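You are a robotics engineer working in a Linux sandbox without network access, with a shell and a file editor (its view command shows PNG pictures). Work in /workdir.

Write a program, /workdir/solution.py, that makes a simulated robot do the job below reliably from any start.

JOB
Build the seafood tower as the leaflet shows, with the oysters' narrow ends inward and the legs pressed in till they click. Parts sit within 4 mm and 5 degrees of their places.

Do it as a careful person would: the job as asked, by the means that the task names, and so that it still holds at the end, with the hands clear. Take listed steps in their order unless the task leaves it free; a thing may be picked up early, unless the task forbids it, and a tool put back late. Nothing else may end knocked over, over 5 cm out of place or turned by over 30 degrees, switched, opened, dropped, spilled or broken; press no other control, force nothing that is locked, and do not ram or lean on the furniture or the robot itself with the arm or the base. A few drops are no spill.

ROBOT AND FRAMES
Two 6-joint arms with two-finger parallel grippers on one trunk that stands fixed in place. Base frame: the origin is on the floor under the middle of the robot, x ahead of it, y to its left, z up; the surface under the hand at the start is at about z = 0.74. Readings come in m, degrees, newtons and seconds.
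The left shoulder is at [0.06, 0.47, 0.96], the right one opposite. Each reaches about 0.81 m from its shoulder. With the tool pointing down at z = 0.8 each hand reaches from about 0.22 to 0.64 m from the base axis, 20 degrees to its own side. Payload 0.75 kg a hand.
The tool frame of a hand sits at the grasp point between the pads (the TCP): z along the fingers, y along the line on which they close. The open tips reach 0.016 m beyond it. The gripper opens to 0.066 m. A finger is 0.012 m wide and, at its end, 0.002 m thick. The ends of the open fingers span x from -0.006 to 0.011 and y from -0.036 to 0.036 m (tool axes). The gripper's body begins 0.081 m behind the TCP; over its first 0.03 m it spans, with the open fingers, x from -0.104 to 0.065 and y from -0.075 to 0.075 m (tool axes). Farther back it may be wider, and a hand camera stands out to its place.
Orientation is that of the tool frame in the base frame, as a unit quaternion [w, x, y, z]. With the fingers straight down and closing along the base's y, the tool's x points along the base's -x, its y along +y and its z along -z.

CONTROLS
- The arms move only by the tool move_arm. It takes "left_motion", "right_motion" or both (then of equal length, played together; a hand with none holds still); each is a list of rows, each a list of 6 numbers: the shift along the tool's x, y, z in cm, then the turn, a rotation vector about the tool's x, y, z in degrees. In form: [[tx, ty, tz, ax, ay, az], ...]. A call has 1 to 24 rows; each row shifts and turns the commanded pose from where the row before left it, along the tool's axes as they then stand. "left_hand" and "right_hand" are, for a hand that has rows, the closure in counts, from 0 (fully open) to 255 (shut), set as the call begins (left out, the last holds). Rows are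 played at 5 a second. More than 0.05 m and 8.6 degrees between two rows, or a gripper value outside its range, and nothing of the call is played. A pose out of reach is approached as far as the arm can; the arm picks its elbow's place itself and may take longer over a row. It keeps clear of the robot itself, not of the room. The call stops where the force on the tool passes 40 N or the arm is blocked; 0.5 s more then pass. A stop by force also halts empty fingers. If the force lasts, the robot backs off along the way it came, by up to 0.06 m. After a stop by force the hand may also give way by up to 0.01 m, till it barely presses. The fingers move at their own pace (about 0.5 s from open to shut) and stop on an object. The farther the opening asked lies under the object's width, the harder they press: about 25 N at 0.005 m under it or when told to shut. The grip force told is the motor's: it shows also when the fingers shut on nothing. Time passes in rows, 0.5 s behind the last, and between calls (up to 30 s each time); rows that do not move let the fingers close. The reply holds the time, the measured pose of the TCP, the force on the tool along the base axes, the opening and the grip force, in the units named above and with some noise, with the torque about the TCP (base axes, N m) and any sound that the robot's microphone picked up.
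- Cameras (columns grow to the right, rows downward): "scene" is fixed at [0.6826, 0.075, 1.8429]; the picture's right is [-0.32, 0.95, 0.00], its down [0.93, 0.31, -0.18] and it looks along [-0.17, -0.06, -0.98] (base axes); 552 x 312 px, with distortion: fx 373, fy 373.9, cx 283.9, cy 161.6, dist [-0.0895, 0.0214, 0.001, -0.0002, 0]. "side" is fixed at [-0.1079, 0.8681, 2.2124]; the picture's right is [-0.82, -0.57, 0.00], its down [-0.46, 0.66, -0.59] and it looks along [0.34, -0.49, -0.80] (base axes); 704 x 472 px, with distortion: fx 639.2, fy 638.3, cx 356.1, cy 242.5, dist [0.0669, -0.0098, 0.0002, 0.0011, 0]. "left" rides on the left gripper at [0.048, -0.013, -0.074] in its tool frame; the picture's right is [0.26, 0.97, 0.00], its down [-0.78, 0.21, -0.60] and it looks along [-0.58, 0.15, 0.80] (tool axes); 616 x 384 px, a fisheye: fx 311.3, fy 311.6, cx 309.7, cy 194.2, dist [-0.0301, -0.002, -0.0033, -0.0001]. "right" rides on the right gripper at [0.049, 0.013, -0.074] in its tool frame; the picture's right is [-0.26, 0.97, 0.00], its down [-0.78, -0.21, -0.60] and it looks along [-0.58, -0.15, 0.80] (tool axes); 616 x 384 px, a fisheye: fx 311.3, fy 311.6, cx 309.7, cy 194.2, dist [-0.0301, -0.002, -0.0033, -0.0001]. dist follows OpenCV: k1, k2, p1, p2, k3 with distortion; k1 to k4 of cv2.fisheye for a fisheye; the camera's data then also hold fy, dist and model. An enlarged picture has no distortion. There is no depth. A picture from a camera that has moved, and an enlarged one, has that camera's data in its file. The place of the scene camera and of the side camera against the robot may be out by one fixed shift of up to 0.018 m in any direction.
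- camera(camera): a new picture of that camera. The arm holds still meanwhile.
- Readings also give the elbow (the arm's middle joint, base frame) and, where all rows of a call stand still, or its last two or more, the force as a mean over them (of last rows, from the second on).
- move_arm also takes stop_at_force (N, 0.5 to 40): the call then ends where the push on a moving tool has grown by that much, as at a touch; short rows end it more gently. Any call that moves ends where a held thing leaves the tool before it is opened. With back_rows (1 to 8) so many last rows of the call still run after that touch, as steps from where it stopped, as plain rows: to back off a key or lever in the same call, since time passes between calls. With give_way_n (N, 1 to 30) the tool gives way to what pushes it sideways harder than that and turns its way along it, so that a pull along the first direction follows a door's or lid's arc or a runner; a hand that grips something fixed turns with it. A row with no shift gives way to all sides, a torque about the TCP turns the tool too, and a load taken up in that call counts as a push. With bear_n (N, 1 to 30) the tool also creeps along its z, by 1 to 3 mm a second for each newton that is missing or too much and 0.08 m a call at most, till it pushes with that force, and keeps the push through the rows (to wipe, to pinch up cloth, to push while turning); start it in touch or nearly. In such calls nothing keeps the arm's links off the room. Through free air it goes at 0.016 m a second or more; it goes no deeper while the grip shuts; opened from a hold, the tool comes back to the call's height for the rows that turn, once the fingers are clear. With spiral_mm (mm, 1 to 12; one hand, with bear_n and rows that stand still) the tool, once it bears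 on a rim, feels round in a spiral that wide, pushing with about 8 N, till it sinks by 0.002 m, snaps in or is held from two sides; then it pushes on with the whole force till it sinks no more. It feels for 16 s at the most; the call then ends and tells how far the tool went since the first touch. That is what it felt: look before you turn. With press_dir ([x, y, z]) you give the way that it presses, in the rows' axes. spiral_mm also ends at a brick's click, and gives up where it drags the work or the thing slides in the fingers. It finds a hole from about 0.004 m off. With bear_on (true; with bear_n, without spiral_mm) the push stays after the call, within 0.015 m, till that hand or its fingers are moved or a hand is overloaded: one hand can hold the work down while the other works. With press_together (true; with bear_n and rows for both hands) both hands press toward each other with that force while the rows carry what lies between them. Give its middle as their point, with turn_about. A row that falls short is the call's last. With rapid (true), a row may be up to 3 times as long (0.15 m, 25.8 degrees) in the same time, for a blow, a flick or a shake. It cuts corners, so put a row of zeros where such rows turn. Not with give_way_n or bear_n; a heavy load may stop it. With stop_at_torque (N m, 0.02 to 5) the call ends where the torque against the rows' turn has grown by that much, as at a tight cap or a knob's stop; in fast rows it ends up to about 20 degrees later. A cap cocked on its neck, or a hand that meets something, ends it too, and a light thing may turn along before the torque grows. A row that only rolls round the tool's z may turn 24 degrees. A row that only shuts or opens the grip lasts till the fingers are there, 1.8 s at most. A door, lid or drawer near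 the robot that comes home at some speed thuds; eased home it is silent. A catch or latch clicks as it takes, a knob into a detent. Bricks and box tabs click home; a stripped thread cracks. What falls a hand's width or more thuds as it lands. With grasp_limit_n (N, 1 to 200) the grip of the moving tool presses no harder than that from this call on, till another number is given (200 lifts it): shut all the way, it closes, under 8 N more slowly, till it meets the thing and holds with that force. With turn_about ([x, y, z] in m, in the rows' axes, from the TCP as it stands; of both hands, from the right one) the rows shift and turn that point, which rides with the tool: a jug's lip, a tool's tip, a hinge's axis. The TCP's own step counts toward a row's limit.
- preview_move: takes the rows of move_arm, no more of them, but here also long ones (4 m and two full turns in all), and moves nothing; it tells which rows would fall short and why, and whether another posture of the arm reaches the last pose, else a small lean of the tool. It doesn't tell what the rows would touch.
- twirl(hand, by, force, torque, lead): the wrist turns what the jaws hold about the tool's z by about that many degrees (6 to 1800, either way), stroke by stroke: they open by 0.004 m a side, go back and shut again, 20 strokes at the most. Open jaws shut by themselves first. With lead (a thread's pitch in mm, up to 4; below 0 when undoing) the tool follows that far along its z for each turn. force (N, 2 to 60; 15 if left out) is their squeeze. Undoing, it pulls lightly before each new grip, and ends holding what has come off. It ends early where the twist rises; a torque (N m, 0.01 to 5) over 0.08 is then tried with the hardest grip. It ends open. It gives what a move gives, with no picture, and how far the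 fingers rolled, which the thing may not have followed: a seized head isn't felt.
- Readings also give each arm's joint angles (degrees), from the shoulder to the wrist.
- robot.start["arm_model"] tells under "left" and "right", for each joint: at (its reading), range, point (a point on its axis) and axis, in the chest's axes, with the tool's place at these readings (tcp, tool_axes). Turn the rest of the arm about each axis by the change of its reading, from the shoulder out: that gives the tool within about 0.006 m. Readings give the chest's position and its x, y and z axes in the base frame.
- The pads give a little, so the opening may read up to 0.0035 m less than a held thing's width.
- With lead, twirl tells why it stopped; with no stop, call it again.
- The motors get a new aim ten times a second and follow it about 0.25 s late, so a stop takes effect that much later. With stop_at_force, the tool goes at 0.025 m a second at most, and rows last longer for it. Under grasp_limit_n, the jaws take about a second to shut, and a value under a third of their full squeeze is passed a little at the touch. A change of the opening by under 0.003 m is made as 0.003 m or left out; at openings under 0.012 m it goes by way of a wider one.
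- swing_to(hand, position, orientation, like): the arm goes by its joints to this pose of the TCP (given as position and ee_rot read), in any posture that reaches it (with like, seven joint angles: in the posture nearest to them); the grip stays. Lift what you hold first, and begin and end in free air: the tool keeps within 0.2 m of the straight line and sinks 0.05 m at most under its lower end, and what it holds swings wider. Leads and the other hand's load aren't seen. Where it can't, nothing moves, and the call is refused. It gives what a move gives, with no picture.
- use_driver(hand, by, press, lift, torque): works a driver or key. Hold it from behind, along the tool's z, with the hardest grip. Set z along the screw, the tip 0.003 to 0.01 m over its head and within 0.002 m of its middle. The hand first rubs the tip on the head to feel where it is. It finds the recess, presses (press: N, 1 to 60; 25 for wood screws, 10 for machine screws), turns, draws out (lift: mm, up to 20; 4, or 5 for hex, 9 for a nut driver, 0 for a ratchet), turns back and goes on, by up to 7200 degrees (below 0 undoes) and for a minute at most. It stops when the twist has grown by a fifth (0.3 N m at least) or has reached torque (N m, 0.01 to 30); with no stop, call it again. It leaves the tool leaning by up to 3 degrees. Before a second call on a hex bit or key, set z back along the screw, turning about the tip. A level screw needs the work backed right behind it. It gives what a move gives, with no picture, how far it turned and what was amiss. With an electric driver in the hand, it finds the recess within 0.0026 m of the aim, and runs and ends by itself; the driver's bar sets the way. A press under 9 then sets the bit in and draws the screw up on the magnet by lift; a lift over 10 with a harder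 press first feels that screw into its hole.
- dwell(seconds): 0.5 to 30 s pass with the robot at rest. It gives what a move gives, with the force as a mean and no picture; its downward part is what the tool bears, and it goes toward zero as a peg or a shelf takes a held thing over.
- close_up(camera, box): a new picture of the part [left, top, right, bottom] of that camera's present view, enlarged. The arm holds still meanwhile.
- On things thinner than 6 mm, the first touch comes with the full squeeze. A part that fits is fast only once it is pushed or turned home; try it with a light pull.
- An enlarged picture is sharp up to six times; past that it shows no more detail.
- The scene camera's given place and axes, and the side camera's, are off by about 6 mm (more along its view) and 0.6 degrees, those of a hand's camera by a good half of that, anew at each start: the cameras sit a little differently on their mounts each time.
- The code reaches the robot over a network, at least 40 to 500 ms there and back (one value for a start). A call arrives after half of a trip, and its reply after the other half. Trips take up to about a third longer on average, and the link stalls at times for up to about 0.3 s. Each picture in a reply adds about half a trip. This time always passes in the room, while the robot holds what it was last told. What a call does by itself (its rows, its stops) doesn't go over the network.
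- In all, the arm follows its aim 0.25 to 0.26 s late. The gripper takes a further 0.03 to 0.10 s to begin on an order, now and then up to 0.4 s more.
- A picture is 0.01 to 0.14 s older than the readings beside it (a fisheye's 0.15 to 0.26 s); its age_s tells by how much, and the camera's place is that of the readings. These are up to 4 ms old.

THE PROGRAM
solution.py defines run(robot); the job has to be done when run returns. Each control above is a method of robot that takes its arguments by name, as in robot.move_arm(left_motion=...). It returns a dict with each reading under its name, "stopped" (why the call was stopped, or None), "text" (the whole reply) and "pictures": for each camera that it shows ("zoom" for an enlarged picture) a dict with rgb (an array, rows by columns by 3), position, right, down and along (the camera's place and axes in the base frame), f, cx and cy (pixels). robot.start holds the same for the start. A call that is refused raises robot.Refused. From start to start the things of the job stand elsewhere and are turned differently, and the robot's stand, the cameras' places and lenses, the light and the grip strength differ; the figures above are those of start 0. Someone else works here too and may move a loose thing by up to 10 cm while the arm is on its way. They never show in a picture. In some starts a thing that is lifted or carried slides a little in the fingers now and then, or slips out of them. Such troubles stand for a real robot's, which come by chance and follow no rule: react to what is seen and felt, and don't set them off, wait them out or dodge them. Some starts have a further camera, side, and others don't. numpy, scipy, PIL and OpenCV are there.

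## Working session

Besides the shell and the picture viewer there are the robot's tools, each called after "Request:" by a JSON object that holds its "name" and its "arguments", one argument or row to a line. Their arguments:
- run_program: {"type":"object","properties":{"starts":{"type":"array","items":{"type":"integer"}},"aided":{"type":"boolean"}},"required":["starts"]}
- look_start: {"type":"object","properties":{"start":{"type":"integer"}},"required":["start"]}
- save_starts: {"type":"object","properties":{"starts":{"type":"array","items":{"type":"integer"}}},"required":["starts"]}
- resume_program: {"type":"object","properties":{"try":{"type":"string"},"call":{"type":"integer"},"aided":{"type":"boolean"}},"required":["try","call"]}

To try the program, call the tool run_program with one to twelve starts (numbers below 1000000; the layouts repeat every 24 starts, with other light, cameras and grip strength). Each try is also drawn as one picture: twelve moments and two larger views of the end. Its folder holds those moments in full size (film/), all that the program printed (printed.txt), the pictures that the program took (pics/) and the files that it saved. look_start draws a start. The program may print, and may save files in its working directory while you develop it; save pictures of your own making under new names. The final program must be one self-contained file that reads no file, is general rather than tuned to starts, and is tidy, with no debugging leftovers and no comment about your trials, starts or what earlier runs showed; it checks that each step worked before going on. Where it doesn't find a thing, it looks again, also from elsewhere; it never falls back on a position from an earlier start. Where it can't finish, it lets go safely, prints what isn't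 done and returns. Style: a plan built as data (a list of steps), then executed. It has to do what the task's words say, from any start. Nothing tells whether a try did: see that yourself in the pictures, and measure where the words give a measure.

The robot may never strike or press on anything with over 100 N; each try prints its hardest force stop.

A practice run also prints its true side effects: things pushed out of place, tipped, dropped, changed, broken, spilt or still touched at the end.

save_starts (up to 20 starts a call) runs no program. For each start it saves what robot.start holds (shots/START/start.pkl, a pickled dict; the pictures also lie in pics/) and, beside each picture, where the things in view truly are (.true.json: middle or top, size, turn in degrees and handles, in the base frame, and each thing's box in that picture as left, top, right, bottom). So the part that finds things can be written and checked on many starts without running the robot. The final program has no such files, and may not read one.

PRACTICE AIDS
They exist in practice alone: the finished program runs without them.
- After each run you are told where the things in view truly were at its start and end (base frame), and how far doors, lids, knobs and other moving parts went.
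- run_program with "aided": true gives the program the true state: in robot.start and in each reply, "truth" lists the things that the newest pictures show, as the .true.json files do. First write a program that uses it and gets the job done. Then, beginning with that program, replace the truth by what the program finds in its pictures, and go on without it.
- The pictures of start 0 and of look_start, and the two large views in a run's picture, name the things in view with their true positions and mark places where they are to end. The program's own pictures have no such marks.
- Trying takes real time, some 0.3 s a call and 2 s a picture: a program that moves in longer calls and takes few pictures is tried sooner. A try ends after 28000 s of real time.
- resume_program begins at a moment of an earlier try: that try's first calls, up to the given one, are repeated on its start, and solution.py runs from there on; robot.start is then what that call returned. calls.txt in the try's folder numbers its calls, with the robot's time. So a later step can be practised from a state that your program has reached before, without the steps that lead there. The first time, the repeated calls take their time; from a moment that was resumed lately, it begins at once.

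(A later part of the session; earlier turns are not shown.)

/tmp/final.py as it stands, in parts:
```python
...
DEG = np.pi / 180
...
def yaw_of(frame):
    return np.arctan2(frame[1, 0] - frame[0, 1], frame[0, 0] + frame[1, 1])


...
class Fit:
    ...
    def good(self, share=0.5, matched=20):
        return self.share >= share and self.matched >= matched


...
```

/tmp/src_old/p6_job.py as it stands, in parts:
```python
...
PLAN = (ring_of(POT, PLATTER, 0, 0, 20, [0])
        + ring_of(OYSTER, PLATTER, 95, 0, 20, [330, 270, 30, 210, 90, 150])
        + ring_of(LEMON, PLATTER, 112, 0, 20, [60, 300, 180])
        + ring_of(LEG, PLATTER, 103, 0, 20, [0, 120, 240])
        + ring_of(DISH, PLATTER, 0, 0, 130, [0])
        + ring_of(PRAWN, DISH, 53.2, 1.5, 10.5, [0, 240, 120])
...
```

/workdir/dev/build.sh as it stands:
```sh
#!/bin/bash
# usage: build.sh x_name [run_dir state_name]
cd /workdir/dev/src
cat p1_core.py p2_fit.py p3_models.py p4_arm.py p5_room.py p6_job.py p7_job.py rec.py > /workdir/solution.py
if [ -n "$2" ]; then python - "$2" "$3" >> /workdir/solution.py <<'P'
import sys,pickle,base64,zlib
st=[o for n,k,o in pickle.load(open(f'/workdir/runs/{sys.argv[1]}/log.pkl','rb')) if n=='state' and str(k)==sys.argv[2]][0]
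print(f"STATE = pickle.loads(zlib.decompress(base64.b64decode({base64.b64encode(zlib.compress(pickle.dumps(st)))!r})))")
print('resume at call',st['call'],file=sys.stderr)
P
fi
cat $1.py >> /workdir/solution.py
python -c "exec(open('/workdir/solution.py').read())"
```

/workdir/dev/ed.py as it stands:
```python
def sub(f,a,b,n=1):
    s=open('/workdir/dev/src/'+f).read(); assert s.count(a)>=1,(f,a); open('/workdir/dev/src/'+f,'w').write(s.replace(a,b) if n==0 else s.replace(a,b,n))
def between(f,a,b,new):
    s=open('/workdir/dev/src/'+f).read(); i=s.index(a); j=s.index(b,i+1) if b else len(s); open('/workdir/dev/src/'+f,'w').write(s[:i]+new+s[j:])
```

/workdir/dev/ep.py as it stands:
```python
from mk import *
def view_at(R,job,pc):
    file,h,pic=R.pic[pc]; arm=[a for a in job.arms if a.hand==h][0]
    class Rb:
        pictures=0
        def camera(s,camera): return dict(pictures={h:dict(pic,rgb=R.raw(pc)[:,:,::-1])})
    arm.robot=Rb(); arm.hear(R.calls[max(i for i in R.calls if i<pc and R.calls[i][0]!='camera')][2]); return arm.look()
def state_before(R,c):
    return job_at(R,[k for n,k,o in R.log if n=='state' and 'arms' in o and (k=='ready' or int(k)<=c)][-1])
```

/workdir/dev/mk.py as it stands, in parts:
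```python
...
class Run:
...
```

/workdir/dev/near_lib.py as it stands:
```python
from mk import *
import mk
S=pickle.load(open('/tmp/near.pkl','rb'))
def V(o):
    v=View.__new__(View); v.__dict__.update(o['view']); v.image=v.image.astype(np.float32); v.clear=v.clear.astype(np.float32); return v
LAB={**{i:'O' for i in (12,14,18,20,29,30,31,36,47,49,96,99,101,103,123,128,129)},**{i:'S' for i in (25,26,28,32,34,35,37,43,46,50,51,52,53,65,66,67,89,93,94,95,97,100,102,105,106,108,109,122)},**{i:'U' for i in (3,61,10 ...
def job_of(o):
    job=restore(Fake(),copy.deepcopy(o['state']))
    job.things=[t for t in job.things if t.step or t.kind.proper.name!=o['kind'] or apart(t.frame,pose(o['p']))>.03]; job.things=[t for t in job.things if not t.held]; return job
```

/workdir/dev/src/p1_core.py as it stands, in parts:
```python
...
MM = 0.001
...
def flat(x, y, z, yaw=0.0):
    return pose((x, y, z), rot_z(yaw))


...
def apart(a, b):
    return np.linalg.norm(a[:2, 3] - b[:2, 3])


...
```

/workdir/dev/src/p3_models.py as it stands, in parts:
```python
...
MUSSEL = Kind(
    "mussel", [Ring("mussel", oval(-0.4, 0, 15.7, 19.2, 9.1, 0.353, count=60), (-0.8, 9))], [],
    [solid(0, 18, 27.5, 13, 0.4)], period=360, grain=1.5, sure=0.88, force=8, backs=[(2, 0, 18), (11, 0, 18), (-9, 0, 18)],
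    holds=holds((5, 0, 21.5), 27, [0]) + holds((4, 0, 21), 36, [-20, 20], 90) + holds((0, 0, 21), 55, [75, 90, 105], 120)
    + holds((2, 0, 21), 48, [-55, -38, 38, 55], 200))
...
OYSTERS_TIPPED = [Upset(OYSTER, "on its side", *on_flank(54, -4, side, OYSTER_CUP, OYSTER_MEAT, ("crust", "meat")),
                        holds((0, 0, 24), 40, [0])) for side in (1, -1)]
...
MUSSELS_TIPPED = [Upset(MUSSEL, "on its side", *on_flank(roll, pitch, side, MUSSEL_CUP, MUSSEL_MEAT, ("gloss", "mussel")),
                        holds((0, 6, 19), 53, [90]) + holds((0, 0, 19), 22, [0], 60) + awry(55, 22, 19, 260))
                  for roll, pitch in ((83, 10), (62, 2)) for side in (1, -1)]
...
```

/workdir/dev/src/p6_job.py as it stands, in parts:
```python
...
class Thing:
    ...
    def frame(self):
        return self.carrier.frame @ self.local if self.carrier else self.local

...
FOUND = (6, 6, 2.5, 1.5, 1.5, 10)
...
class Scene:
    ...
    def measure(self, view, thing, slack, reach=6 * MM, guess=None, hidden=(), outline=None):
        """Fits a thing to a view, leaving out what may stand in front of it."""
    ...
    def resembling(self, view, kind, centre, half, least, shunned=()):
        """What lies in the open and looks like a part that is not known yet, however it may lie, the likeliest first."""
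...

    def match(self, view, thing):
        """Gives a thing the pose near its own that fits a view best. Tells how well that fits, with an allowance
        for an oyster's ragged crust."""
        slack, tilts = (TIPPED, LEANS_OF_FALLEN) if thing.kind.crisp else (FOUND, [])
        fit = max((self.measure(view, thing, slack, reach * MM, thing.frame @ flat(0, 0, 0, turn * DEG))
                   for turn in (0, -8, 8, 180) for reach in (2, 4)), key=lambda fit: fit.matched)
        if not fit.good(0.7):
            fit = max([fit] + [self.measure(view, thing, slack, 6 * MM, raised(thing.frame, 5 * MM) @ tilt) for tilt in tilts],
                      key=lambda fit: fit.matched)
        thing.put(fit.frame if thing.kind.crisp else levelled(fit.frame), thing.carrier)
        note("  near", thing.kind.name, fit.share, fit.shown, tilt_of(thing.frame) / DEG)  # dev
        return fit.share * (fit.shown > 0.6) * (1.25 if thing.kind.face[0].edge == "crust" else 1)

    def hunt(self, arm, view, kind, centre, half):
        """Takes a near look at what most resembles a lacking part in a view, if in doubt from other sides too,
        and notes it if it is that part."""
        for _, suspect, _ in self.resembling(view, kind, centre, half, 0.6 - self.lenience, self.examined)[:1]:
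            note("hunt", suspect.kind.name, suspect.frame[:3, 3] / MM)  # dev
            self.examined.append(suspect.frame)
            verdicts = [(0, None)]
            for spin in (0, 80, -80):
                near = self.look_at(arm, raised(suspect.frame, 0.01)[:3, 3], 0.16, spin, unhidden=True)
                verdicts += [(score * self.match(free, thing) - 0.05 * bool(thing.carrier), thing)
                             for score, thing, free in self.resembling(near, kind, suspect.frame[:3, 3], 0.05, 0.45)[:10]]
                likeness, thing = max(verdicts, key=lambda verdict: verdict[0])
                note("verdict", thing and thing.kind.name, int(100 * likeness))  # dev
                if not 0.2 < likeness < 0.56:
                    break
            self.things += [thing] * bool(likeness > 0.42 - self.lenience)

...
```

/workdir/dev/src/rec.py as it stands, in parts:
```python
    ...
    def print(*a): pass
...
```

Request:
{"name": "run_program", "arguments": {
  "starts": [140,141,142,143],
  "aided": true
}}

```text
start 140: the program ran to its end; ended at 464 s after 200 calls; force stops 0; side effects: none; picture: runs/039_start140/film.png
truly, at the start (base frame, m): large ice platter middle [0.442, -0.155, 0.76], turned -91.0 degrees; oyster middle [0.278, 0.269, 0.755], turned -59.0 degrees; oyster middle [0.281, 0.167, 0.755], turned -5.0 degrees; oyster middle [0.275, 0.08, 0.755], turned 67.0 degrees; oyster middle [0.37, 0.253, 0.755], turned -2.0 degrees; oyster middle [0.373, 0.17, 0.755], turned 10.0 degrees; oyster middle [0.376, 0.087, 0.755], turned -1.0 degrees; lemon half middle [0.285, -0.372, 0.755], turned -90.0 degrees; lemon half middle [0.285, -0.438, 0.755], turned -90.0 degrees; lemon half middle [0.285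, -0.504, 0.755], turned -90.0 degrees; sauce pot middle [0.285, -0.57, 0.761], turned -90.0 degrees; small ice dish middle [0.455, -0.44, 0.777], turned -90.0 degrees; prawn middle [0.449, 0.258, 0.752], turned 8.0 degrees; mussel middle [0.516, 0.259, 0.753], turned -4.0 degrees; prawn middle [0.453, 0.175, 0.752], turned -3.0 degrees; mussel middle [0.605, 0.087, 0.749], turned -64.0 degrees
truly, at the end (base frame, m): large ice platter middle [0.442, -0.155, 0.76], turned -91.0 degrees; oyster middle [0.278, 0.269, 0.755], turned -59.0 degrees; oyster middle [0.281, 0.167, 0.755], turned -5.0 degrees; oyster middle [0.524, -0.109, 0.771], turned 30.0 degrees; oyster middle [0.37, 0.253, 0.755], turned -2.0 degrees; oyster middle [0.443, -0.06, 0.771], turned 89.0 degrees; oyster middle [0.521, -0.202, 0.771], turned -32.0 degrees; lemon half middle [0.285, -0.372, 0.755], turned -90.0 degrees; lemon half middle [0.285, -0.438, 0.755], turned -90.0 degrees; lemon half middle [0.285, -0.504, 0.755], turned -90.0 degrees; sauce pot middle [0.285, -0.57, 0.761], turned -90.0 degrees; small ice dish middle [0.455, -0.44, 0.777], turned -90.0 degrees; prawn middle [0.449, 0.258, 0.752], turned 8.0 degrees; mussel middle [0.516, 0.259, 0.753], turned -4.0 degrees; prawn middle [0.453, 0.175, 0.752], turned -3.0 degrees; mussel middle [0.605, 0.087, 0.749], turned -64.0 degrees
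drop False 0 73
drop False 0 123
drop True 7 166
0 197 []

start 141: the program ran to its end; ended at 527 s after 239 calls; force stops 0; side effects: none; picture: runs/039_start141/film.png
truly, at the start (base frame, m): large ice platter middle [0.496, -0.051, 0.76], turned -92.0 degrees; oyster middle [0.371, 0.343, 0.755], turned -27.0 degrees; oyster middle [0.391, 0.265, 0.755], turned -7.0 degrees; oyster middle [0.391, 0.182, 0.755], turned 3.0 degrees; oyster middle [0.483, 0.348, 0.755], turned -4.0 degrees; oyster middle [0.483, 0.265, 0.755], turned 8.0 degrees; oyster middle [0.483, 0.182, 0.755], turned -3.0 degrees; lemon half middle [0.388, -0.272, 0.755], turned -92.0 degrees; lemon half middle [0.386, -0.338, 0.755], turned -92.0 degrees; lemon half middle [0.384, -0.404, 0.755], turned -92.0 degrees; sauce pot middle [0.382, -0.47, 0.761], turned -92.0 degrees; small ice dish middle [0.556, -0.345, 0.777], turned -92.0 degrees; prawn middle [0.563, 0.35, 0.752], turned 6.0 degrees; mussel middle [0.727, 0.343, 0.749], turned -81.0 degrees; prawn middle [0.563, 0.267, 0.752], turned -5.0 degrees; mussel middle [0.645, 0.249, 0.753], turned -55.0 degrees
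truly, at the end (base frame, m): large ice platter middle [0.496, -0.051, 0.76], turned -92.0 degrees; oyster middle [0.372, 0.343, 0.755], turned -28.0 degrees; oyster middle [0.391, 0.264, 0.755], turned -7.0 degrees; oyster middle [0.579, -0.007, 0.771], turned 27.0 degrees; oyster middle [0.483, 0.347, 0.755], turned -4.0 degrees; oyster middle [0.5, 0.045, 0.771], turned 87.0 degrees; oyster middle [0.577, -0.099, 0.771], turned -32.0 degrees; lemon half middle [0.388, -0.272, 0.755], turned -92.0 degrees; lemon half middle [0.386, -0.338, 0.755], turned -92.0 degrees; lemon half middle [0.384, -0.404, 0.755], turned -92.0 degrees; sauce pot middle [0.382, -0.47, 0.761], turned -92.0 degrees; small ice dish middle [0.556, -0.345, 0.777], turned -92.0 degrees; prawn middle [0.563, 0.35, 0.752], turned 6.0 degrees; mussel middle [0.727, 0.343, 0.749], turned -81.0 degrees; prawn middle [0.563, 0.266, 0.752], turned -5.0 degrees; mussel middle [0.645, 0.249, 0.753], turned -55.0 degrees
drop False 0 72
drop False 0 139
drop True 9 207
0 236 []

start 142: the program ran to its end; ended at 567 s after 256 calls; force stops 0; side effects: none; picture: runs/039_start142/film.png
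truly, at the start (base frame, m): large ice platter middle [0.532, -0.101, 0.76], turned -94.0 degrees; oyster middle [0.391, 0.298, 0.755], turned 5.0 degrees; oyster middle [0.391, 0.215, 0.755], turned -7.0 degrees; oyster middle [0.378, 0.133, 0.755], turned -8.0 degrees; oyster middle [0.483, 0.298, 0.755], turned -4.0 degrees; oyster middle [0.483, 0.215, 0.755], turned 8.0 degrees; oyster middle [0.483, 0.132, 0.755], turned -3.0 degrees; lemon half middle [0.385, -0.322, 0.755], turned -90.0 degrees; lemon half middle [0.385, -0.388, 0.755], turned -90.0 degrees; lemon half middle [0.385, -0.454, 0.755], turned -90.0 degrees; sauce pot middle [0.385, -0.52, 0.761], turned -90.0 degrees; small ice dish middle [0.555, -0.39, 0.777], turned -90.0 degrees; prawn middle [0.563, 0.3, 0.752], turned 6.0 degrees; mussel middle [0.629, 0.298, 0.753], turned -6.0 degrees; prawn middle [0.563, 0.217, 0.752], turned -5.0 degrees; mussel middle [0.629, 0.215, 0.753], turned 4.0 degrees
truly, at the end (base frame, m): large ice platter middle [0.532, -0.101, 0.76], turned -94.0 degrees; oyster middle [0.391, 0.296, 0.755], turned 5.0 degrees; oyster middle [0.391, 0.213, 0.755], turned -7.0 degrees; oyster middle [0.62, -0.06, 0.771], turned 27.0 degrees; oyster middle [0.483, 0.296, 0.755], turned -4.0 degrees; oyster middle [0.539, -0.005, 0.771], turned 87.0 degrees; oyster middle [0.611, -0.155, 0.771], turned -33.0 degrees; lemon half middle [0.385, -0.322, 0.755], turned -90.0 degrees; lemon half middle [0.385, -0.388, 0.755], turned -90.0 degrees; lemon half middle [0.385, -0.454, 0.755], turned -90.0 degrees; sauce pot middle [0.385, -0.52, 0.761], turned -90.0 degrees; small ice dish middle [0.555, -0.39, 0.777], turned -90.0 degrees; prawn middle [0.562, 0.299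, 0.752], turned 6.0 degrees; mussel middle [0.629, 0.297, 0.753], turned -6.0 degrees; prawn middle [0.563, 0.216, 0.752], turned -5.0 degrees; mussel middle [0.629, 0.214, 0.753], turned 4.0 degrees
drop False 0 72
drop False 0 156
drop True 8 219
0 253 []

start 143: the program ran to its end; ended at 658 s after 287 calls; force stops 0; side effects: none; picture: runs/039_start143/film.png
truly, at the start (base frame, m): large ice platter middle [0.509, -0.053, 0.76], turned -91.0 degrees; oyster middle [0.426, 0.357, 0.755], turned 4.0 degrees; oyster middle [0.425, 0.274, 0.755], turned -8.0 degrees; oyster middle [0.412, 0.17, 0.755], turned 123.0 degrees; oyster middle [0.518, 0.356, 0.755], turned -5.0 degrees; oyster middle [0.517, 0.273, 0.755], turned 7.0 degrees; oyster middle [0.516, 0.19, 0.755], turned -4.0 degrees; lemon half middle [0.426, -0.27, 0.755], turned -91.0 degrees; lemon half middle [0.425, -0.336, 0.755], turned -91.0 degrees; lemon half middle [0.424, -0.402, 0.755], turned -91.0 degrees; sauce pot middle [0.423, -0.468, 0.761], turned -91.0 degrees; small ice dish middle [0.594, -0.341, 0.777], turned -91.0 degrees; prawn middle [0.598, 0.357, 0.752], turned 5.0 degrees; mussel middle [0.751, 0.265, 0.749], turned -86.0 degrees; prawn middle [0.597, 0.274, 0.752], turned -6.0 degrees; mussel middle [0.67, 0.37, 0.753], turned -7.0 degrees
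truly, at the end (base frame, m): large ice platter middle [0.509, -0.053, 0.76], turned -91.0 degrees; oyster middle [0.426, 0.355, 0.755], turned 5.0 degrees; oyster middle [0.426, 0.272, 0.755], turned -7.0 degrees; oyster middle [0.591, -0.007, 0.771], turned 27.0 degrees; oyster middle [0.518, 0.355, 0.755], turned -4.0 degrees; oyster middle [0.511, 0.042, 0.771], turned 91.0 degrees; oyster middle [0.592, -0.102, 0.771], turned -32.0 degrees; lemon half middle [0.426, -0.27, 0.755], turned -91.0 degrees; lemon half middle [0.425, -0.336, 0.755], turned -91.0 degrees; lemon half middle [0.424, -0.402, 0.755], turned -91.0 degrees; sauce pot middle [0.423, -0.468, 0.761], turned -91.0 degrees; small ice dish middle [0.594, -0.341, 0.777], turned -91.0 degrees; prawn middle [0.598, 0.356, 0.752], turned 6.0 degrees; mussel middle [0.751, 0.265, 0.749], turned -86.0 degrees; prawn middle [0.598, 0.273, 0.752], turned -5.0 degrees; mussel middle [0.67, 0.37, 0.753], turned -7.0 degrees
drop False 32 73
drop False 0 171
drop True 0 240
0 284 ['verdict oyster upside down 52', 'verdict oyster upside down 55', 'verdict oyster 58', 'verdict oyster upside down 49', 'verdict oyster upside down 52', 'verdict oyster 62']
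```

```bash
cd /workdir/dev; python nv.py 039_start143 70 175 | cut -c1-1200; cat > e4.py <<'E'
from ed import *
sub('p6_job.py', '''for an oyster's ragged crust."""''', '''for an oyster's ragged flank."""''')
sub('p6_job.py', '''(1.25 if thing.kind.face[0].edge == "crust" else 1)''', '''(1.25 if thing.kind in OYSTERS_TIPPED else 1)''')
E
python e4.py; cat > src/x_oy.py <<'E'
def setup(job): job.plan = PLAN[:8]
E
./build.sh x_oy 038_start129 219
```

```text
 DROPFalse 32 [0.5, 0.1, 0.8] huntoyster [502.6 121.9 743] nearoyster upside down 0.5 0.8 0 oy41/39@83 nearoyster 0.4 1 8.6 nearoyster on its side 0.4 1 0 nearoyster on its side 0.3 1 0 nearoyster upside down 0.3 0.7 0 verdictoyster upside down 52 nearoyster upside down 0.5 0.8 0 oy47/45@85 nearoyster 0.5 1 1.8 nearoyster on its side 0.3 1 0 nearoyster on its side 0.3 1 0 nearoyster upside down 0.4 0.7 0 nearoyster on its side 0.2 1 0 verdictoyster upside down 55 oy51/49@88 nearoyster 0.7 1 27.7 nearoyster upside down 0.6 1 0 nearoyster on its side 0.4 1 0 nearoyster upside down 0.3 0.7 0 nearoyster on its side 0.3 1 0 nearoyster 0.3 1 22.8 verdictoyster 58 !!88 injected drop
88 oyster L -40 0 45 60 28 230 oy51/32@92 huntoyster upside down [507.3 126.8 743] nearoyster upside down 0.5 0.8 0 oy30/28@101 nearoyster 0.3 1 6.3 nearoyster on its side 0.3 1 0 nearoyster on its side 0.3 0.9 0 nearoyster upside down 0.3 0.7 0 verdictoyster upside down 49 nearoyster upside down 0.5 0.8 0 oy45/43@103 nearoyster 0.5 1 35.2 nearoyster on its side 0.3 1 0 nearoyster on its side 0.3 1 0 nearoyster upside down 0.3 0.6 0 verdictoyster upside down 52 oy52/50@106 nearoyster 0.7 1 29.6 nearoyster upside down 0.6 1 0 nearoyster on its side 0.3 1 0 nearoyster upside down 0.3 0.7 0 nearoyster on its side 0.4 1 0 nearoyster 0.4 1 24.1 verdictoyster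 62 !!106 the oyster was not where it had been
106 oyster L 42 0 45 60 30 231 oy68 pick0.9 [-0.2 0.6 -0.7] 0.2 G44 oy72 H[-1 -1 -1] [1 1 0] >REST187 oy84 H[0 1 0] [3 -1 0] >REST174 place0 [-0.2 1.2 -0.7] -1
123 oyster R 29 -10 45 60 51 104 oy77 pick1.2 [-0.8 -0.7 -0.6] 0.3 G43 oy79 H[0 1 -1] [-1 1 1] >19 oy62 H[0 0 0] [0 0 0] >9 pl65 place0 [1.4 -0.9 -0.1] 1.1 oy75 pl72 =oy2.0/-1
149 oyster L 0 0 45 60 0 134 oy93 pick1.1 [0.5 0.9 -0.4] -0.5 G42 oy87 H[-1 -2 0] [-1 0 -2] DROPFalse 0 [0.4, 0.2, 0.8] !!174 injected drop
174 oyster L -10 0 45 60 2 139resume at call 219
```

Request:
{"name": "resume_program", "arguments": {
  "try": "038_start129",
  "call": 219,
  "aided": true
}}

```text
start 129: the program ran to its end; ended at 610 s after 71 calls; force stops 0; side effects: none; picture: runs/040_start129/film.png
truly, at the start (base frame, m): large ice platter middle [0.398, -0.05, 0.76], turned -90.0 degrees; oyster middle [0.276, 0.323, 0.755], turned 17.0 degrees; oyster middle [0.293, 0.242, 0.755], turned 5.0 degrees; oyster middle [0.311, 0.161, 0.755], turned 15.0 degrees; oyster middle [0.366, 0.342, 0.755], turned 8.0 degrees; oyster middle [0.383, 0.261, 0.755], turned 20.0 degrees; oyster middle [0.401, 0.18, 0.755], turned 9.0 degrees; lemon half middle [0.295, -0.274, 0.755], turned -94.0 degrees; lemon half middle [0.291, -0.34, 0.755], turned -94.0 degrees; lemon half middle [0.287, -0.405, 0.755], turned -94.0 degrees; sauce pot middle [0.282, -0.471, 0.761], turned -94.0 degrees; small ice dish middle [0.46, -0.352, 0.777], turned -94.0 degrees; prawn middle [0.443, 0.361, 0.753], turned 18.0 degrees; mussel middle [0.509, 0.373, 0.753], turned 6.0 degrees; prawn middle [0.461, 0.279, 0.753], turned 7.0 degrees; mussel middle [0.614, 0.318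, 0.749], turned -23.0 degrees
truly, at the end (base frame, m): large ice platter middle [0.398, -0.05, 0.76], turned -90.0 degrees; oyster middle [0.318, -0.004, 0.771], turned 150.0 degrees; oyster middle [0.481, -0.001, 0.771], turned 30.0 degrees; oyster middle [0.399, -0.144, 0.771], turned -90.0 degrees; oyster middle [0.4, 0.045, 0.771], turned 90.0 degrees; oyster middle [0.317, -0.098, 0.771], turned -150.0 degrees; oyster middle [0.48, -0.097, 0.771], turned -30.0 degrees; lemon half middle [0.295, -0.274, 0.755], turned -94.0 degrees; lemon half middle [0.291, -0.34, 0.755], turned -94.0 degrees; lemon half middle [0.287, -0.405, 0.755], turned -94.0 degrees; sauce pot middle [0.397, -0.05, 0.777], turned -94.0 degrees; small ice dish middle [0.46, -0.352, 0.777], turned -94.0 degrees; prawn middle [0.444, 0.36, 0.753], turned 18.0 degrees; mussel middle [0.51, 0.372, 0.753], turned 6.0 degrees; prawn middle [0.462, 0.279, 0.752], turned 7.0 degrees; mussel middle [0.614, 0.318, 0.749], turned -23.0 degrees
0 troubles 289 EVAL sa1 1.0mm 0deg z0 t0 | oy6 2.7mm 0deg z0 t0 | le3 307.3mm 0deg z16 t0 | sm1 305.6mm 4deg z127 t0 | pr2 664.4mm 109deg z10 t0 | mu2 681.7mm 79deg z14 t0
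```

```bash
cd /workdir/dev; python nv.py 040_start129 | cut -c1-700; ./build.sh x_all 038_start133 761
```

```text
 huntoyster on its side [356.9 193.1 743] nearoyster on its side 0.8 0.7 0 nearoyster on its side 0.4 0.8 0 nearoyster upside down 0.5 0.7 0 verdictoyster on its side 60
230 oyster L 0 0 45 60 0 6 G43 >12 >0
251 topple 1 0 0 toppled[1.6 -0.5 0.8] [1.4 -2.6 -0.7]
259 oyster L 5 0 45 60 1 2 G43 >12 >0 =oy2.5/0 oy0/0@284 =oy2.4/0 EVALsa1 1mm 0deg z0 t0 | oy6 2.7mm 0deg z0 t0 | le3 307.3mm 0deg z16 t0 | sm1 305.6mm 4deg z127 t0 | pr2 664.4mm 109deg z10 t0 | mu2 681.7mm 79deg z14 t0 ENDreal 158.9 cpu 6.5resume at call 761
```

Request:
{"name": "resume_program", "arguments": {
  "try": "038_start133",
  "call": 761,
  "aided": true
}}

```text
start 133: the program ran to its end; ended at 2366 s after 299 calls; force stops 0; side effects: none; picture: runs/041_start133/film.png
truly, at the start (base frame, m): large ice platter middle [0.457, -0.107, 0.76], turned -176.0 degrees; oyster middle [0.382, 0.301, 0.755], turned 6.0 degrees; oyster middle [0.383, 0.218, 0.755], turned -6.0 degrees; oyster middle [0.385, 0.135, 0.755], turned 4.0 degrees; oyster middle [0.474, 0.302, 0.755], turned -3.0 degrees; oyster middle [0.475, 0.219, 0.755], turned 9.0 degrees; oyster middle [0.477, 0.136, 0.755], turned -2.0 degrees; lemon half middle [0.385, -0.322, 0.755], turned -90.0 degrees; lemon half middle [0.385, -0.388, 0.755], turned -90.0 degrees; lemon half middle [0.385, -0.454, 0.755], turned -90.0 degrees; sauce pot middle [0.385, -0.52, 0.761], turned -90.0 degrees; small ice dish middle [0.555, -0.39, 0.777], turned -90.0 degrees; prawn middle [0.553, 0.306, 0.752], turned 7.0 degrees; mussel middle [0.733, 0.227, 0.749], turned -147.0 degrees; prawn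 middle [0.555, 0.223, 0.752], turned -4.0 degrees; mussel middle [0.728, 0.314, 0.749], turned -16.0 degrees
truly, at the end (base frame, m): large ice platter middle [0.457, -0.107, 0.76], turned -176.0 degrees; oyster middle [0.362, -0.113, 0.771], turned -174.0 degrees; oyster middle [0.416, -0.193, 0.771], turned -116.0 degrees; oyster middle [0.511, -0.186, 0.771], turned -56.0 degrees; oyster middle [0.402, -0.028, 0.771], turned 124.0 degrees; oyster middle [0.497, -0.021, 0.771], turned 64.0 degrees; oyster middle [0.551, -0.102, 0.771], turned 3.0 degrees; lemon half middle [0.449, 0.005, 0.771], turned 34.0 degrees; lemon half middle [0.556, -0.156, 0.771], turned 108.0 degrees; lemon half middle [0.362, -0.17, 0.771], turned -147.0 degrees; sauce pot middle [0.456, -0.108, 0.777], turned -87.0 degrees; small ice dish middle [0.467, -0.1, 0.904], turned -56.0 degrees; prawn middle [0.41, -0.085, 0.892], turned 153.0 degrees; mussel middle [0.415, -0.134, 0.892], turned -146.0 degrees; prawn middle [0.462, -0.16, 0.892], turned -86.0 degrees; mussel middle [0.453, -0.057, 0.892], turned 93.0 degrees
9 troubles 1059 EVAL sa1 1.4mm 0deg z0 t0 | oy6 1.9mm 2deg z0 t0 | le3 2.2mm 0deg z0 t0 | sm1 1.7mm 0deg z0 t0 | pr2 1.9mm 1deg z2 t0 | mu2 2.7mm 1deg z2 t0
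```

```bash
cd /workdir/dev; python nv.py 041_start133 | sed -E 's/ nearmussel[a-z ]* [0-9.]+ [0-9.]+ [0-9.]+//g' | cut -c1-420
```

```text
761 mussel L 34 10 27 42 65 122 mu43/26@763 huntmussel [732.1 250.2 743] verdictmussel 57 !!773 the mussel was not where it had been
773 mussel L 30 0 27 42 14 35 mu55/33@776 G22 !!784 the left arm stopped in row 4 (left hand): the held thing left the tool; the commanded pos huntmussel [730.1 252.9 743] verdictmussel 58
796 mussel L 40 0 27 42 58 109 mu53/32@800 huntmussel [731.4 253 743] verdictmussel 54 verdictmussel 76 !!812 the mussel was not where it had been
812 mussel L 35 0 55 66 85 293 mu47/28@816 huntmussel leaning [731.7 253.3 743] verdictmussel on its side 36 verdictmussel leaning 43 verdictmussel leaning 98 !!831 the mussel was not where it had been
831 mussel L -32 0 27 42 52 214 G26 >REST127 >REST127
850 mussel R 5 0 27 42 27 57 pick3.8 [1.6 1 3.3] 0.8 G26 >15 >4 roll-0.2 1 0.9 [0.1 0.5 0.8]
878 R mussel leaning L 38 53 -25 tilt 12 [494 220 768] 43 mu29/14@881 huntmussel [729.6 253.3 743] verdictmussel 66 !!890 the mussel leaning was not where it had been
890 mussel L -29 -10 27 42 57 178 mu41/21@893 huntmussel [729.3 252.8 743] verdictmussel 66 !!902 the mussel was not where it had been
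902 mussel L 45 0 55 66 88 206 !!906 the mussel has moved
906 mussel L -40 0 55 62 385 553 !!910 the mussel has moved
910 mussel L 38 0 55 66 110 286 mu40/24@914 huntmussel leaning [732.9 255 743] verdictmussel leaning 40 verdictmussel leaning 43 verdictmussel leaning 98 !!929 the mussel was not where it had been
929 R mussel leaning L 38 53 -25 tilt 12 [494 220 768] 50 G54
940 R mussel leaning L 38 54 -40 tilt 2 [494 220 769] 3 huntmussel leaning [486.9 217 743] mu32/19@954 verdictmussel on its side 59
954 R mussel on its side L 0 53 55 tilt 7 [494 220 769] 4 mu54/52@956 G52
963 R mussel on its side L 0 52 55 tilt 7 [494 220 769] 4
969 mussel L 0 0 27 42 0 76 G25 >REST90 >REST78
987 mussel R 5 0 27 42 2 9 G25 >17 >0 sm48/26@1004 roll-0.8 1 0.9 [0.2 0.5 0.9] =pr0.3/-3 mu0/0@1014 sm52/33@1021 =mu3.1/1 =mu3.1/1 sm55/40@1023 roll0 1 0.8 [0.1 0.5 0.9] =mu3.1/1
1025 mussel R 0 0 27 42 6 12 G25 >0 >0 roll1.7 1 0.8 [-0.1 -0.6 0.8] mu0/0@1050 sm54/45@1055 =mu2.1/-1 roll0.7 1 0.8 [0.1 0.5 0.9] =mu2.1/-1 EVALsa1 1.4mm 0deg z0 t0 | oy6 1.9mm 2deg z0 t0 | le3 2.2mm 0deg z0 t0 | sm1 1.7mm 0deg z0 t0 | pr2 1.9mm 1deg z2 t0 | mu2 2.7mm 1deg z2 t0 ENDreal 675.8 cpu 108.8
```

```bash
cd /workdir/dev; cat > t_f5.py <<'E'
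from near_lib import *
from ep import view_at,state_before
import sys
ex=[(f'{LAB.get(i,"?")}{i}',V(S[i]),job_of(S[i]),S[i]['p']) for i in range(len(S)) if S[i]['kind']=='mussel' and (i in LAB or i%4==0)]
R=Run('038_start133'); job=state_before(R,740); job.things=[t for t in job.things if not t.held and apart(t.frame,flat(.74,.24,0))>.04]
ex+=[(f'F{pc}',view_at(R,job,pc),job,np.array([.732,.25,.743])) for pc in (741,750,764,773,777,784,790,830)]
out=[]
for name,v,job,P in ex[int(sys.argv[1])::2]:
    rows=[]
    for s,t,f in job.resembling(v,MUSSEL,P,.05,.4)[:10]:
        sh=job.match(f,t); m=g=0
        if t.kind in MUSSELS_TIPPED:
            fm=job.measure(f,t,(.1,)*6,1.3*MM,outline=t.kind.outline[1:]); m=fm.share*(fm.open>25)
            fm2=job.measure(f,t,FOUND,2*MM,outline=t.kind.outline[1:]); g=fm2.share*(fm2.open>25)
        rows.append((t.kind.name[7:9] if t.kind not in MUSSELS_TIPPED else 'S',float(s),float(sh),m,g))
    best=lambda k:max([r for r in rows if r[0]==k],key=lambda r:r[1]*r[2],default=(k,0,0,0,0))
    bs=max([r for r in rows if r[0]=='S'],key=lambda r:r[3]*r[2],default=('S',0,0,0,0))
    print(name,'U%2d O%2d L%2d S%2d'%tuple(100*best(k)[1]*best(k)[2] for k in('','up','le','S')),'| sc%2d sh%2d meat%2d %2d'%tuple(100*x for x in bs[1:]),flush=True)
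E
export OMP_NUM_THREADS=1; (python t_f5.py 0 > /tmp/a0 & python t_f5.py 1 > /tmp/a1; wait); sort /tmp/a0 /tmp/a1 | paste - - | cut -c1-120
```

```text
?112 U 0 O 0 L 0 S21 | sc49 sh35 meat 0  0	?116 U 0 O33 L 0 S29 | sc71 sh39 meat 0  0
?120 U 0 O 0 L 0 S30 | sc49 sh15 meat16 16	?124 U 0 O20 L 0 S17 | sc40 sh41 meat 0  0
?24 U 0 O 0 L 0 S 0 | sc 0 sh 0 meat 0  0	?4 U 0 O 0 L 0 S 0 | sc 0 sh 0 meat 0  0
?40 U 0 O15 L 0 S20 | sc46 sh41 meat 0  0	?56 U 0 O26 L 0 S28 | sc58 sh48 meat 0  0
?68 U 0 O 0 L 0 S 0 | sc 0 sh 0 meat 0  0	?72 U 0 O20 L 0 S34 | sc55 sh63 meat 0  0
?76 U 0 O 0 L 0 S 0 | sc 0 sh 0 meat 0  0	?8 U 0 O 0 L 0 S 0 | sc 0 sh 0 meat 0  0
?80 U 0 O 0 L 0 S11 | sc46 sh24 meat 0  0	?84 U 0 O 0 L 0 S20 | sc46 sh43 meat 0  0
?88 U 0 O 0 L 0 S10 | sc49 sh21 meat 0  0	?92 U 0 O 0 L 0 S 0 | sc 0 sh 0 meat 0  0
F741 U64 O23 L28 S23 | sc51 sh45 meat 0  0	F750 U51 O36 L26 S24 | sc55 sh26 meat12 12
F764 U30 O32 L63 S54 | sc76 sh70 meat100 100	F773 U76 O25 L41 S37 | sc59 sh63 meat83 87
F777 U37 O33 L84 S46 | sc70 sh65 meat75 87	F784 U50 O31 L55 S42 | sc70 sh60 meat89 89
F790 U45 O28 L69 S47 | sc69 sh68 meat72 93	F830 U60 O22 L46 S37 | sc62 sh59 meat62 93
O101 U 0 O53 L 0 S39 | sc68 sh46 meat 0  0	O103 U 0 O27 L 0 S26 | sc74 sh27 meat 0  0
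O12 U 0 O38 L 0 S59 | sc68 sh28 meat 4  6	O123 U 0 O72 L 0 S47 | sc63 sh26 meat12 12
O128 U 0 O71 L 0 S37 | sc75 sh50 meat 0  0	O129 U 0 O67 L 0 S23 | sc64 sh28 meat 6  4
O14 U 0 O34 L 0 S66 | sc90 sh72 meat 0  0	O18 U 0 O 0 L 0 S31 | sc59 sh52 meat 0  0
O20 U 0 O 0 L 0 S31 | sc58 sh54 meat 0  0	O29 U 0 O62 L 0 S33 | sc58 sh57 meat 0  0
O30 U 0 O72 L 0 S31 | sc43 sh17 meat 4  8	O31 U 0 O77 L 0 S31 | sc47 sh17 meat 2  6
O36 U 0 O78 L 0 S33 | sc72 sh26 meat 0  0	O47 U 0 O72 L 0 S26 | sc68 sh28 meat 0  0
O49 U 0 O59 L 0 S47 | sc79 sh35 meat 8 14	O96 U 0 O47 L 0 S32 | sc73 sh43 meat 0  0
O99 U 0 O48 L 0 S32 | sc67 sh44 meat 0  0	S100 U18 O41 L41 S53 | sc65 sh62 meat87 87
S102 U20 O26 L41 S37 | sc73 sh47 meat 0  0	S105 U 0 O27 L 0 S68 | sc55 sh36 meat25 22
S106 U 0 O29 L 0 S61 | sc55 sh38 meat31 31	S108 U18 O 0 L34 S30 | sc63 sh47 meat52 75
S109 U22 O27 L40 S28 | sc58 sh47 meat72 79	S122 U 0 O28 L 0 S53 | sc44 sh33 meat 4  2
S25 U25 O21 L40 S36 | sc62 sh58 meat95 97	S26 U26 O22 L42 S37 | sc62 sh60 meat83 97
S28 U 0 O28 L 0 S71 | sc52 sh31 meat31 33	S32 U 0 O23 L 0 S43 | sc74 sh58 meat 0  0
S34 U 0 O28 L 0 S25 | sc56 sh43 meat52 50	S35 U 0 O29 L17 S30 | sc73 sh41 meat35 43
S37 U18 O19 L37 S44 | sc64 sh67 meat97 97	S43 U 0 O44 L 0 S60 | sc76 sh79 meat 0  0
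S46 U 0 O50 L 0 S57 | sc89 sh64 meat 0  0	S50 U 0 O46 L 0 S50 | sc80 sh62 meat 0  0
S51 U 0 O43 L 0 S52 | sc81 sh50 meat 0  0	S52 U 0 O29 L 0 S62 | sc86 sh72 meat 0  0
S53 U 0 O17 L 0 S40 | sc71 sh56 meat47 66	S65 U 0 O37 L 0 S71 | sc83 sh86 meat 0  0
S66 U 0 O38 L 0 S69 | sc82 sh85 meat 0  0	S67 U 0 O44 L 0 S49 | sc70 sh69 meat 0  0
S89 U 0 O43 L 0 S51 | sc79 sh65 meat 0  0	S93 U 0 O17 L 0 S23 | sc48 sh 0 meat 0  0
S94 U 0 O34 L 0 S54 | sc77 sh65 meat 0  0	S95 U 0 O42 L 0 S43 | sc68 sh54 meat 0  0
S97 U 0 O34 L 0 S37 | sc72 sh52 meat 0  0	U104 U52 O35 L92 S48 | sc66 sh72 meat72 100
U144 U93 O43 L34 S35 | sc52 sh45 meat41 39	U3 U65 O28 L32 S37 | sc46 sh25 meat18 22
U61 U99 O37 L38 S24 | sc52 sh47 meat29 52	
```

```bash
cd /workdir/dev; cat > e4.py <<'E'
from ed import *
between('p6_job.py', '    def match(', '        slack, tilts', '''    def match(self, view, thing, score):
        """Gives a thing that a search has scored the pose near its own that fits a view best. Tells how good
        the likeness is. A shell's flank fits poorly at best: an oyster's is ragged, and a mussel's meat tells more."""
''')
between('p6_job.py', '        return fit.share * (fit.shown > 0.6)', '    def hunt(', '''        if thing.kind in MUSSELS_TIPPED and fit.good(0.5):
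            meat = self.measure(view, thing, FOUND, 2 * MM, outline=thing.kind.outline[1:])
            if meat.good(0.85, 22):
                return meat.share
        return score * fit.share * (fit.shown > 0.6) * (1.25 if thing.kind in OYSTERS_TIPPED else 1)

''')
sub('p6_job.py', '(score * self.match(free, thing) - 0.05', '(self.match(free, thing, score) - 0.05')
E
python e4.py; cat > t_f6.py <<'E'
from near_lib import *
from ep import view_at,state_before
R=Run('038_start133'); job=state_before(R,740); job.things=[t for t in job.things if not t.held and apart(t.frame,flat(.74,.24,0))>.04]
for pc in (741,750,764,773,777,784,790,830):
    v=view_at(R,job,pc); l,t=max([(job.match(f,t,s),t) for s,t,f in job.resembling(v,MUSSEL,np.array([.732,.25,.743]),.05,.45)[:10]],key=lambda r:r[0])
    print(pc,t.kind.name,MUSSEL.forms.index(t.kind),round(l,2),(t.frame[:3,3]/MM).round(),round(yaw_of(t.frame)/DEG))
E
OMP_NUM_THREADS=1 python t_f6.py; ./build.sh x_all; python final.py /tmp/final.py | tail -2
```

```text
741 mussel 0 0.65 [744. 246. 743.] -136
750 mussel 0 0.51 [740. 245. 743.] 23
764 mussel on its side 5 1.0 [734. 244. 742.] 35
773 mussel on its side 5 0.88 [736. 246. 743.] 39
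777 mussel on its side 5 0.88 [733. 245. 742.] 36
784 mussel on its side 5 0.9 [728. 241. 744.] 37
790 mussel on its side 5 0.94 [733. 245. 742.] 37
830 mussel on its side 5 0.94 [732. 246. 741.] 38
undefined []
2072 lines; >120: 29 max 132
```

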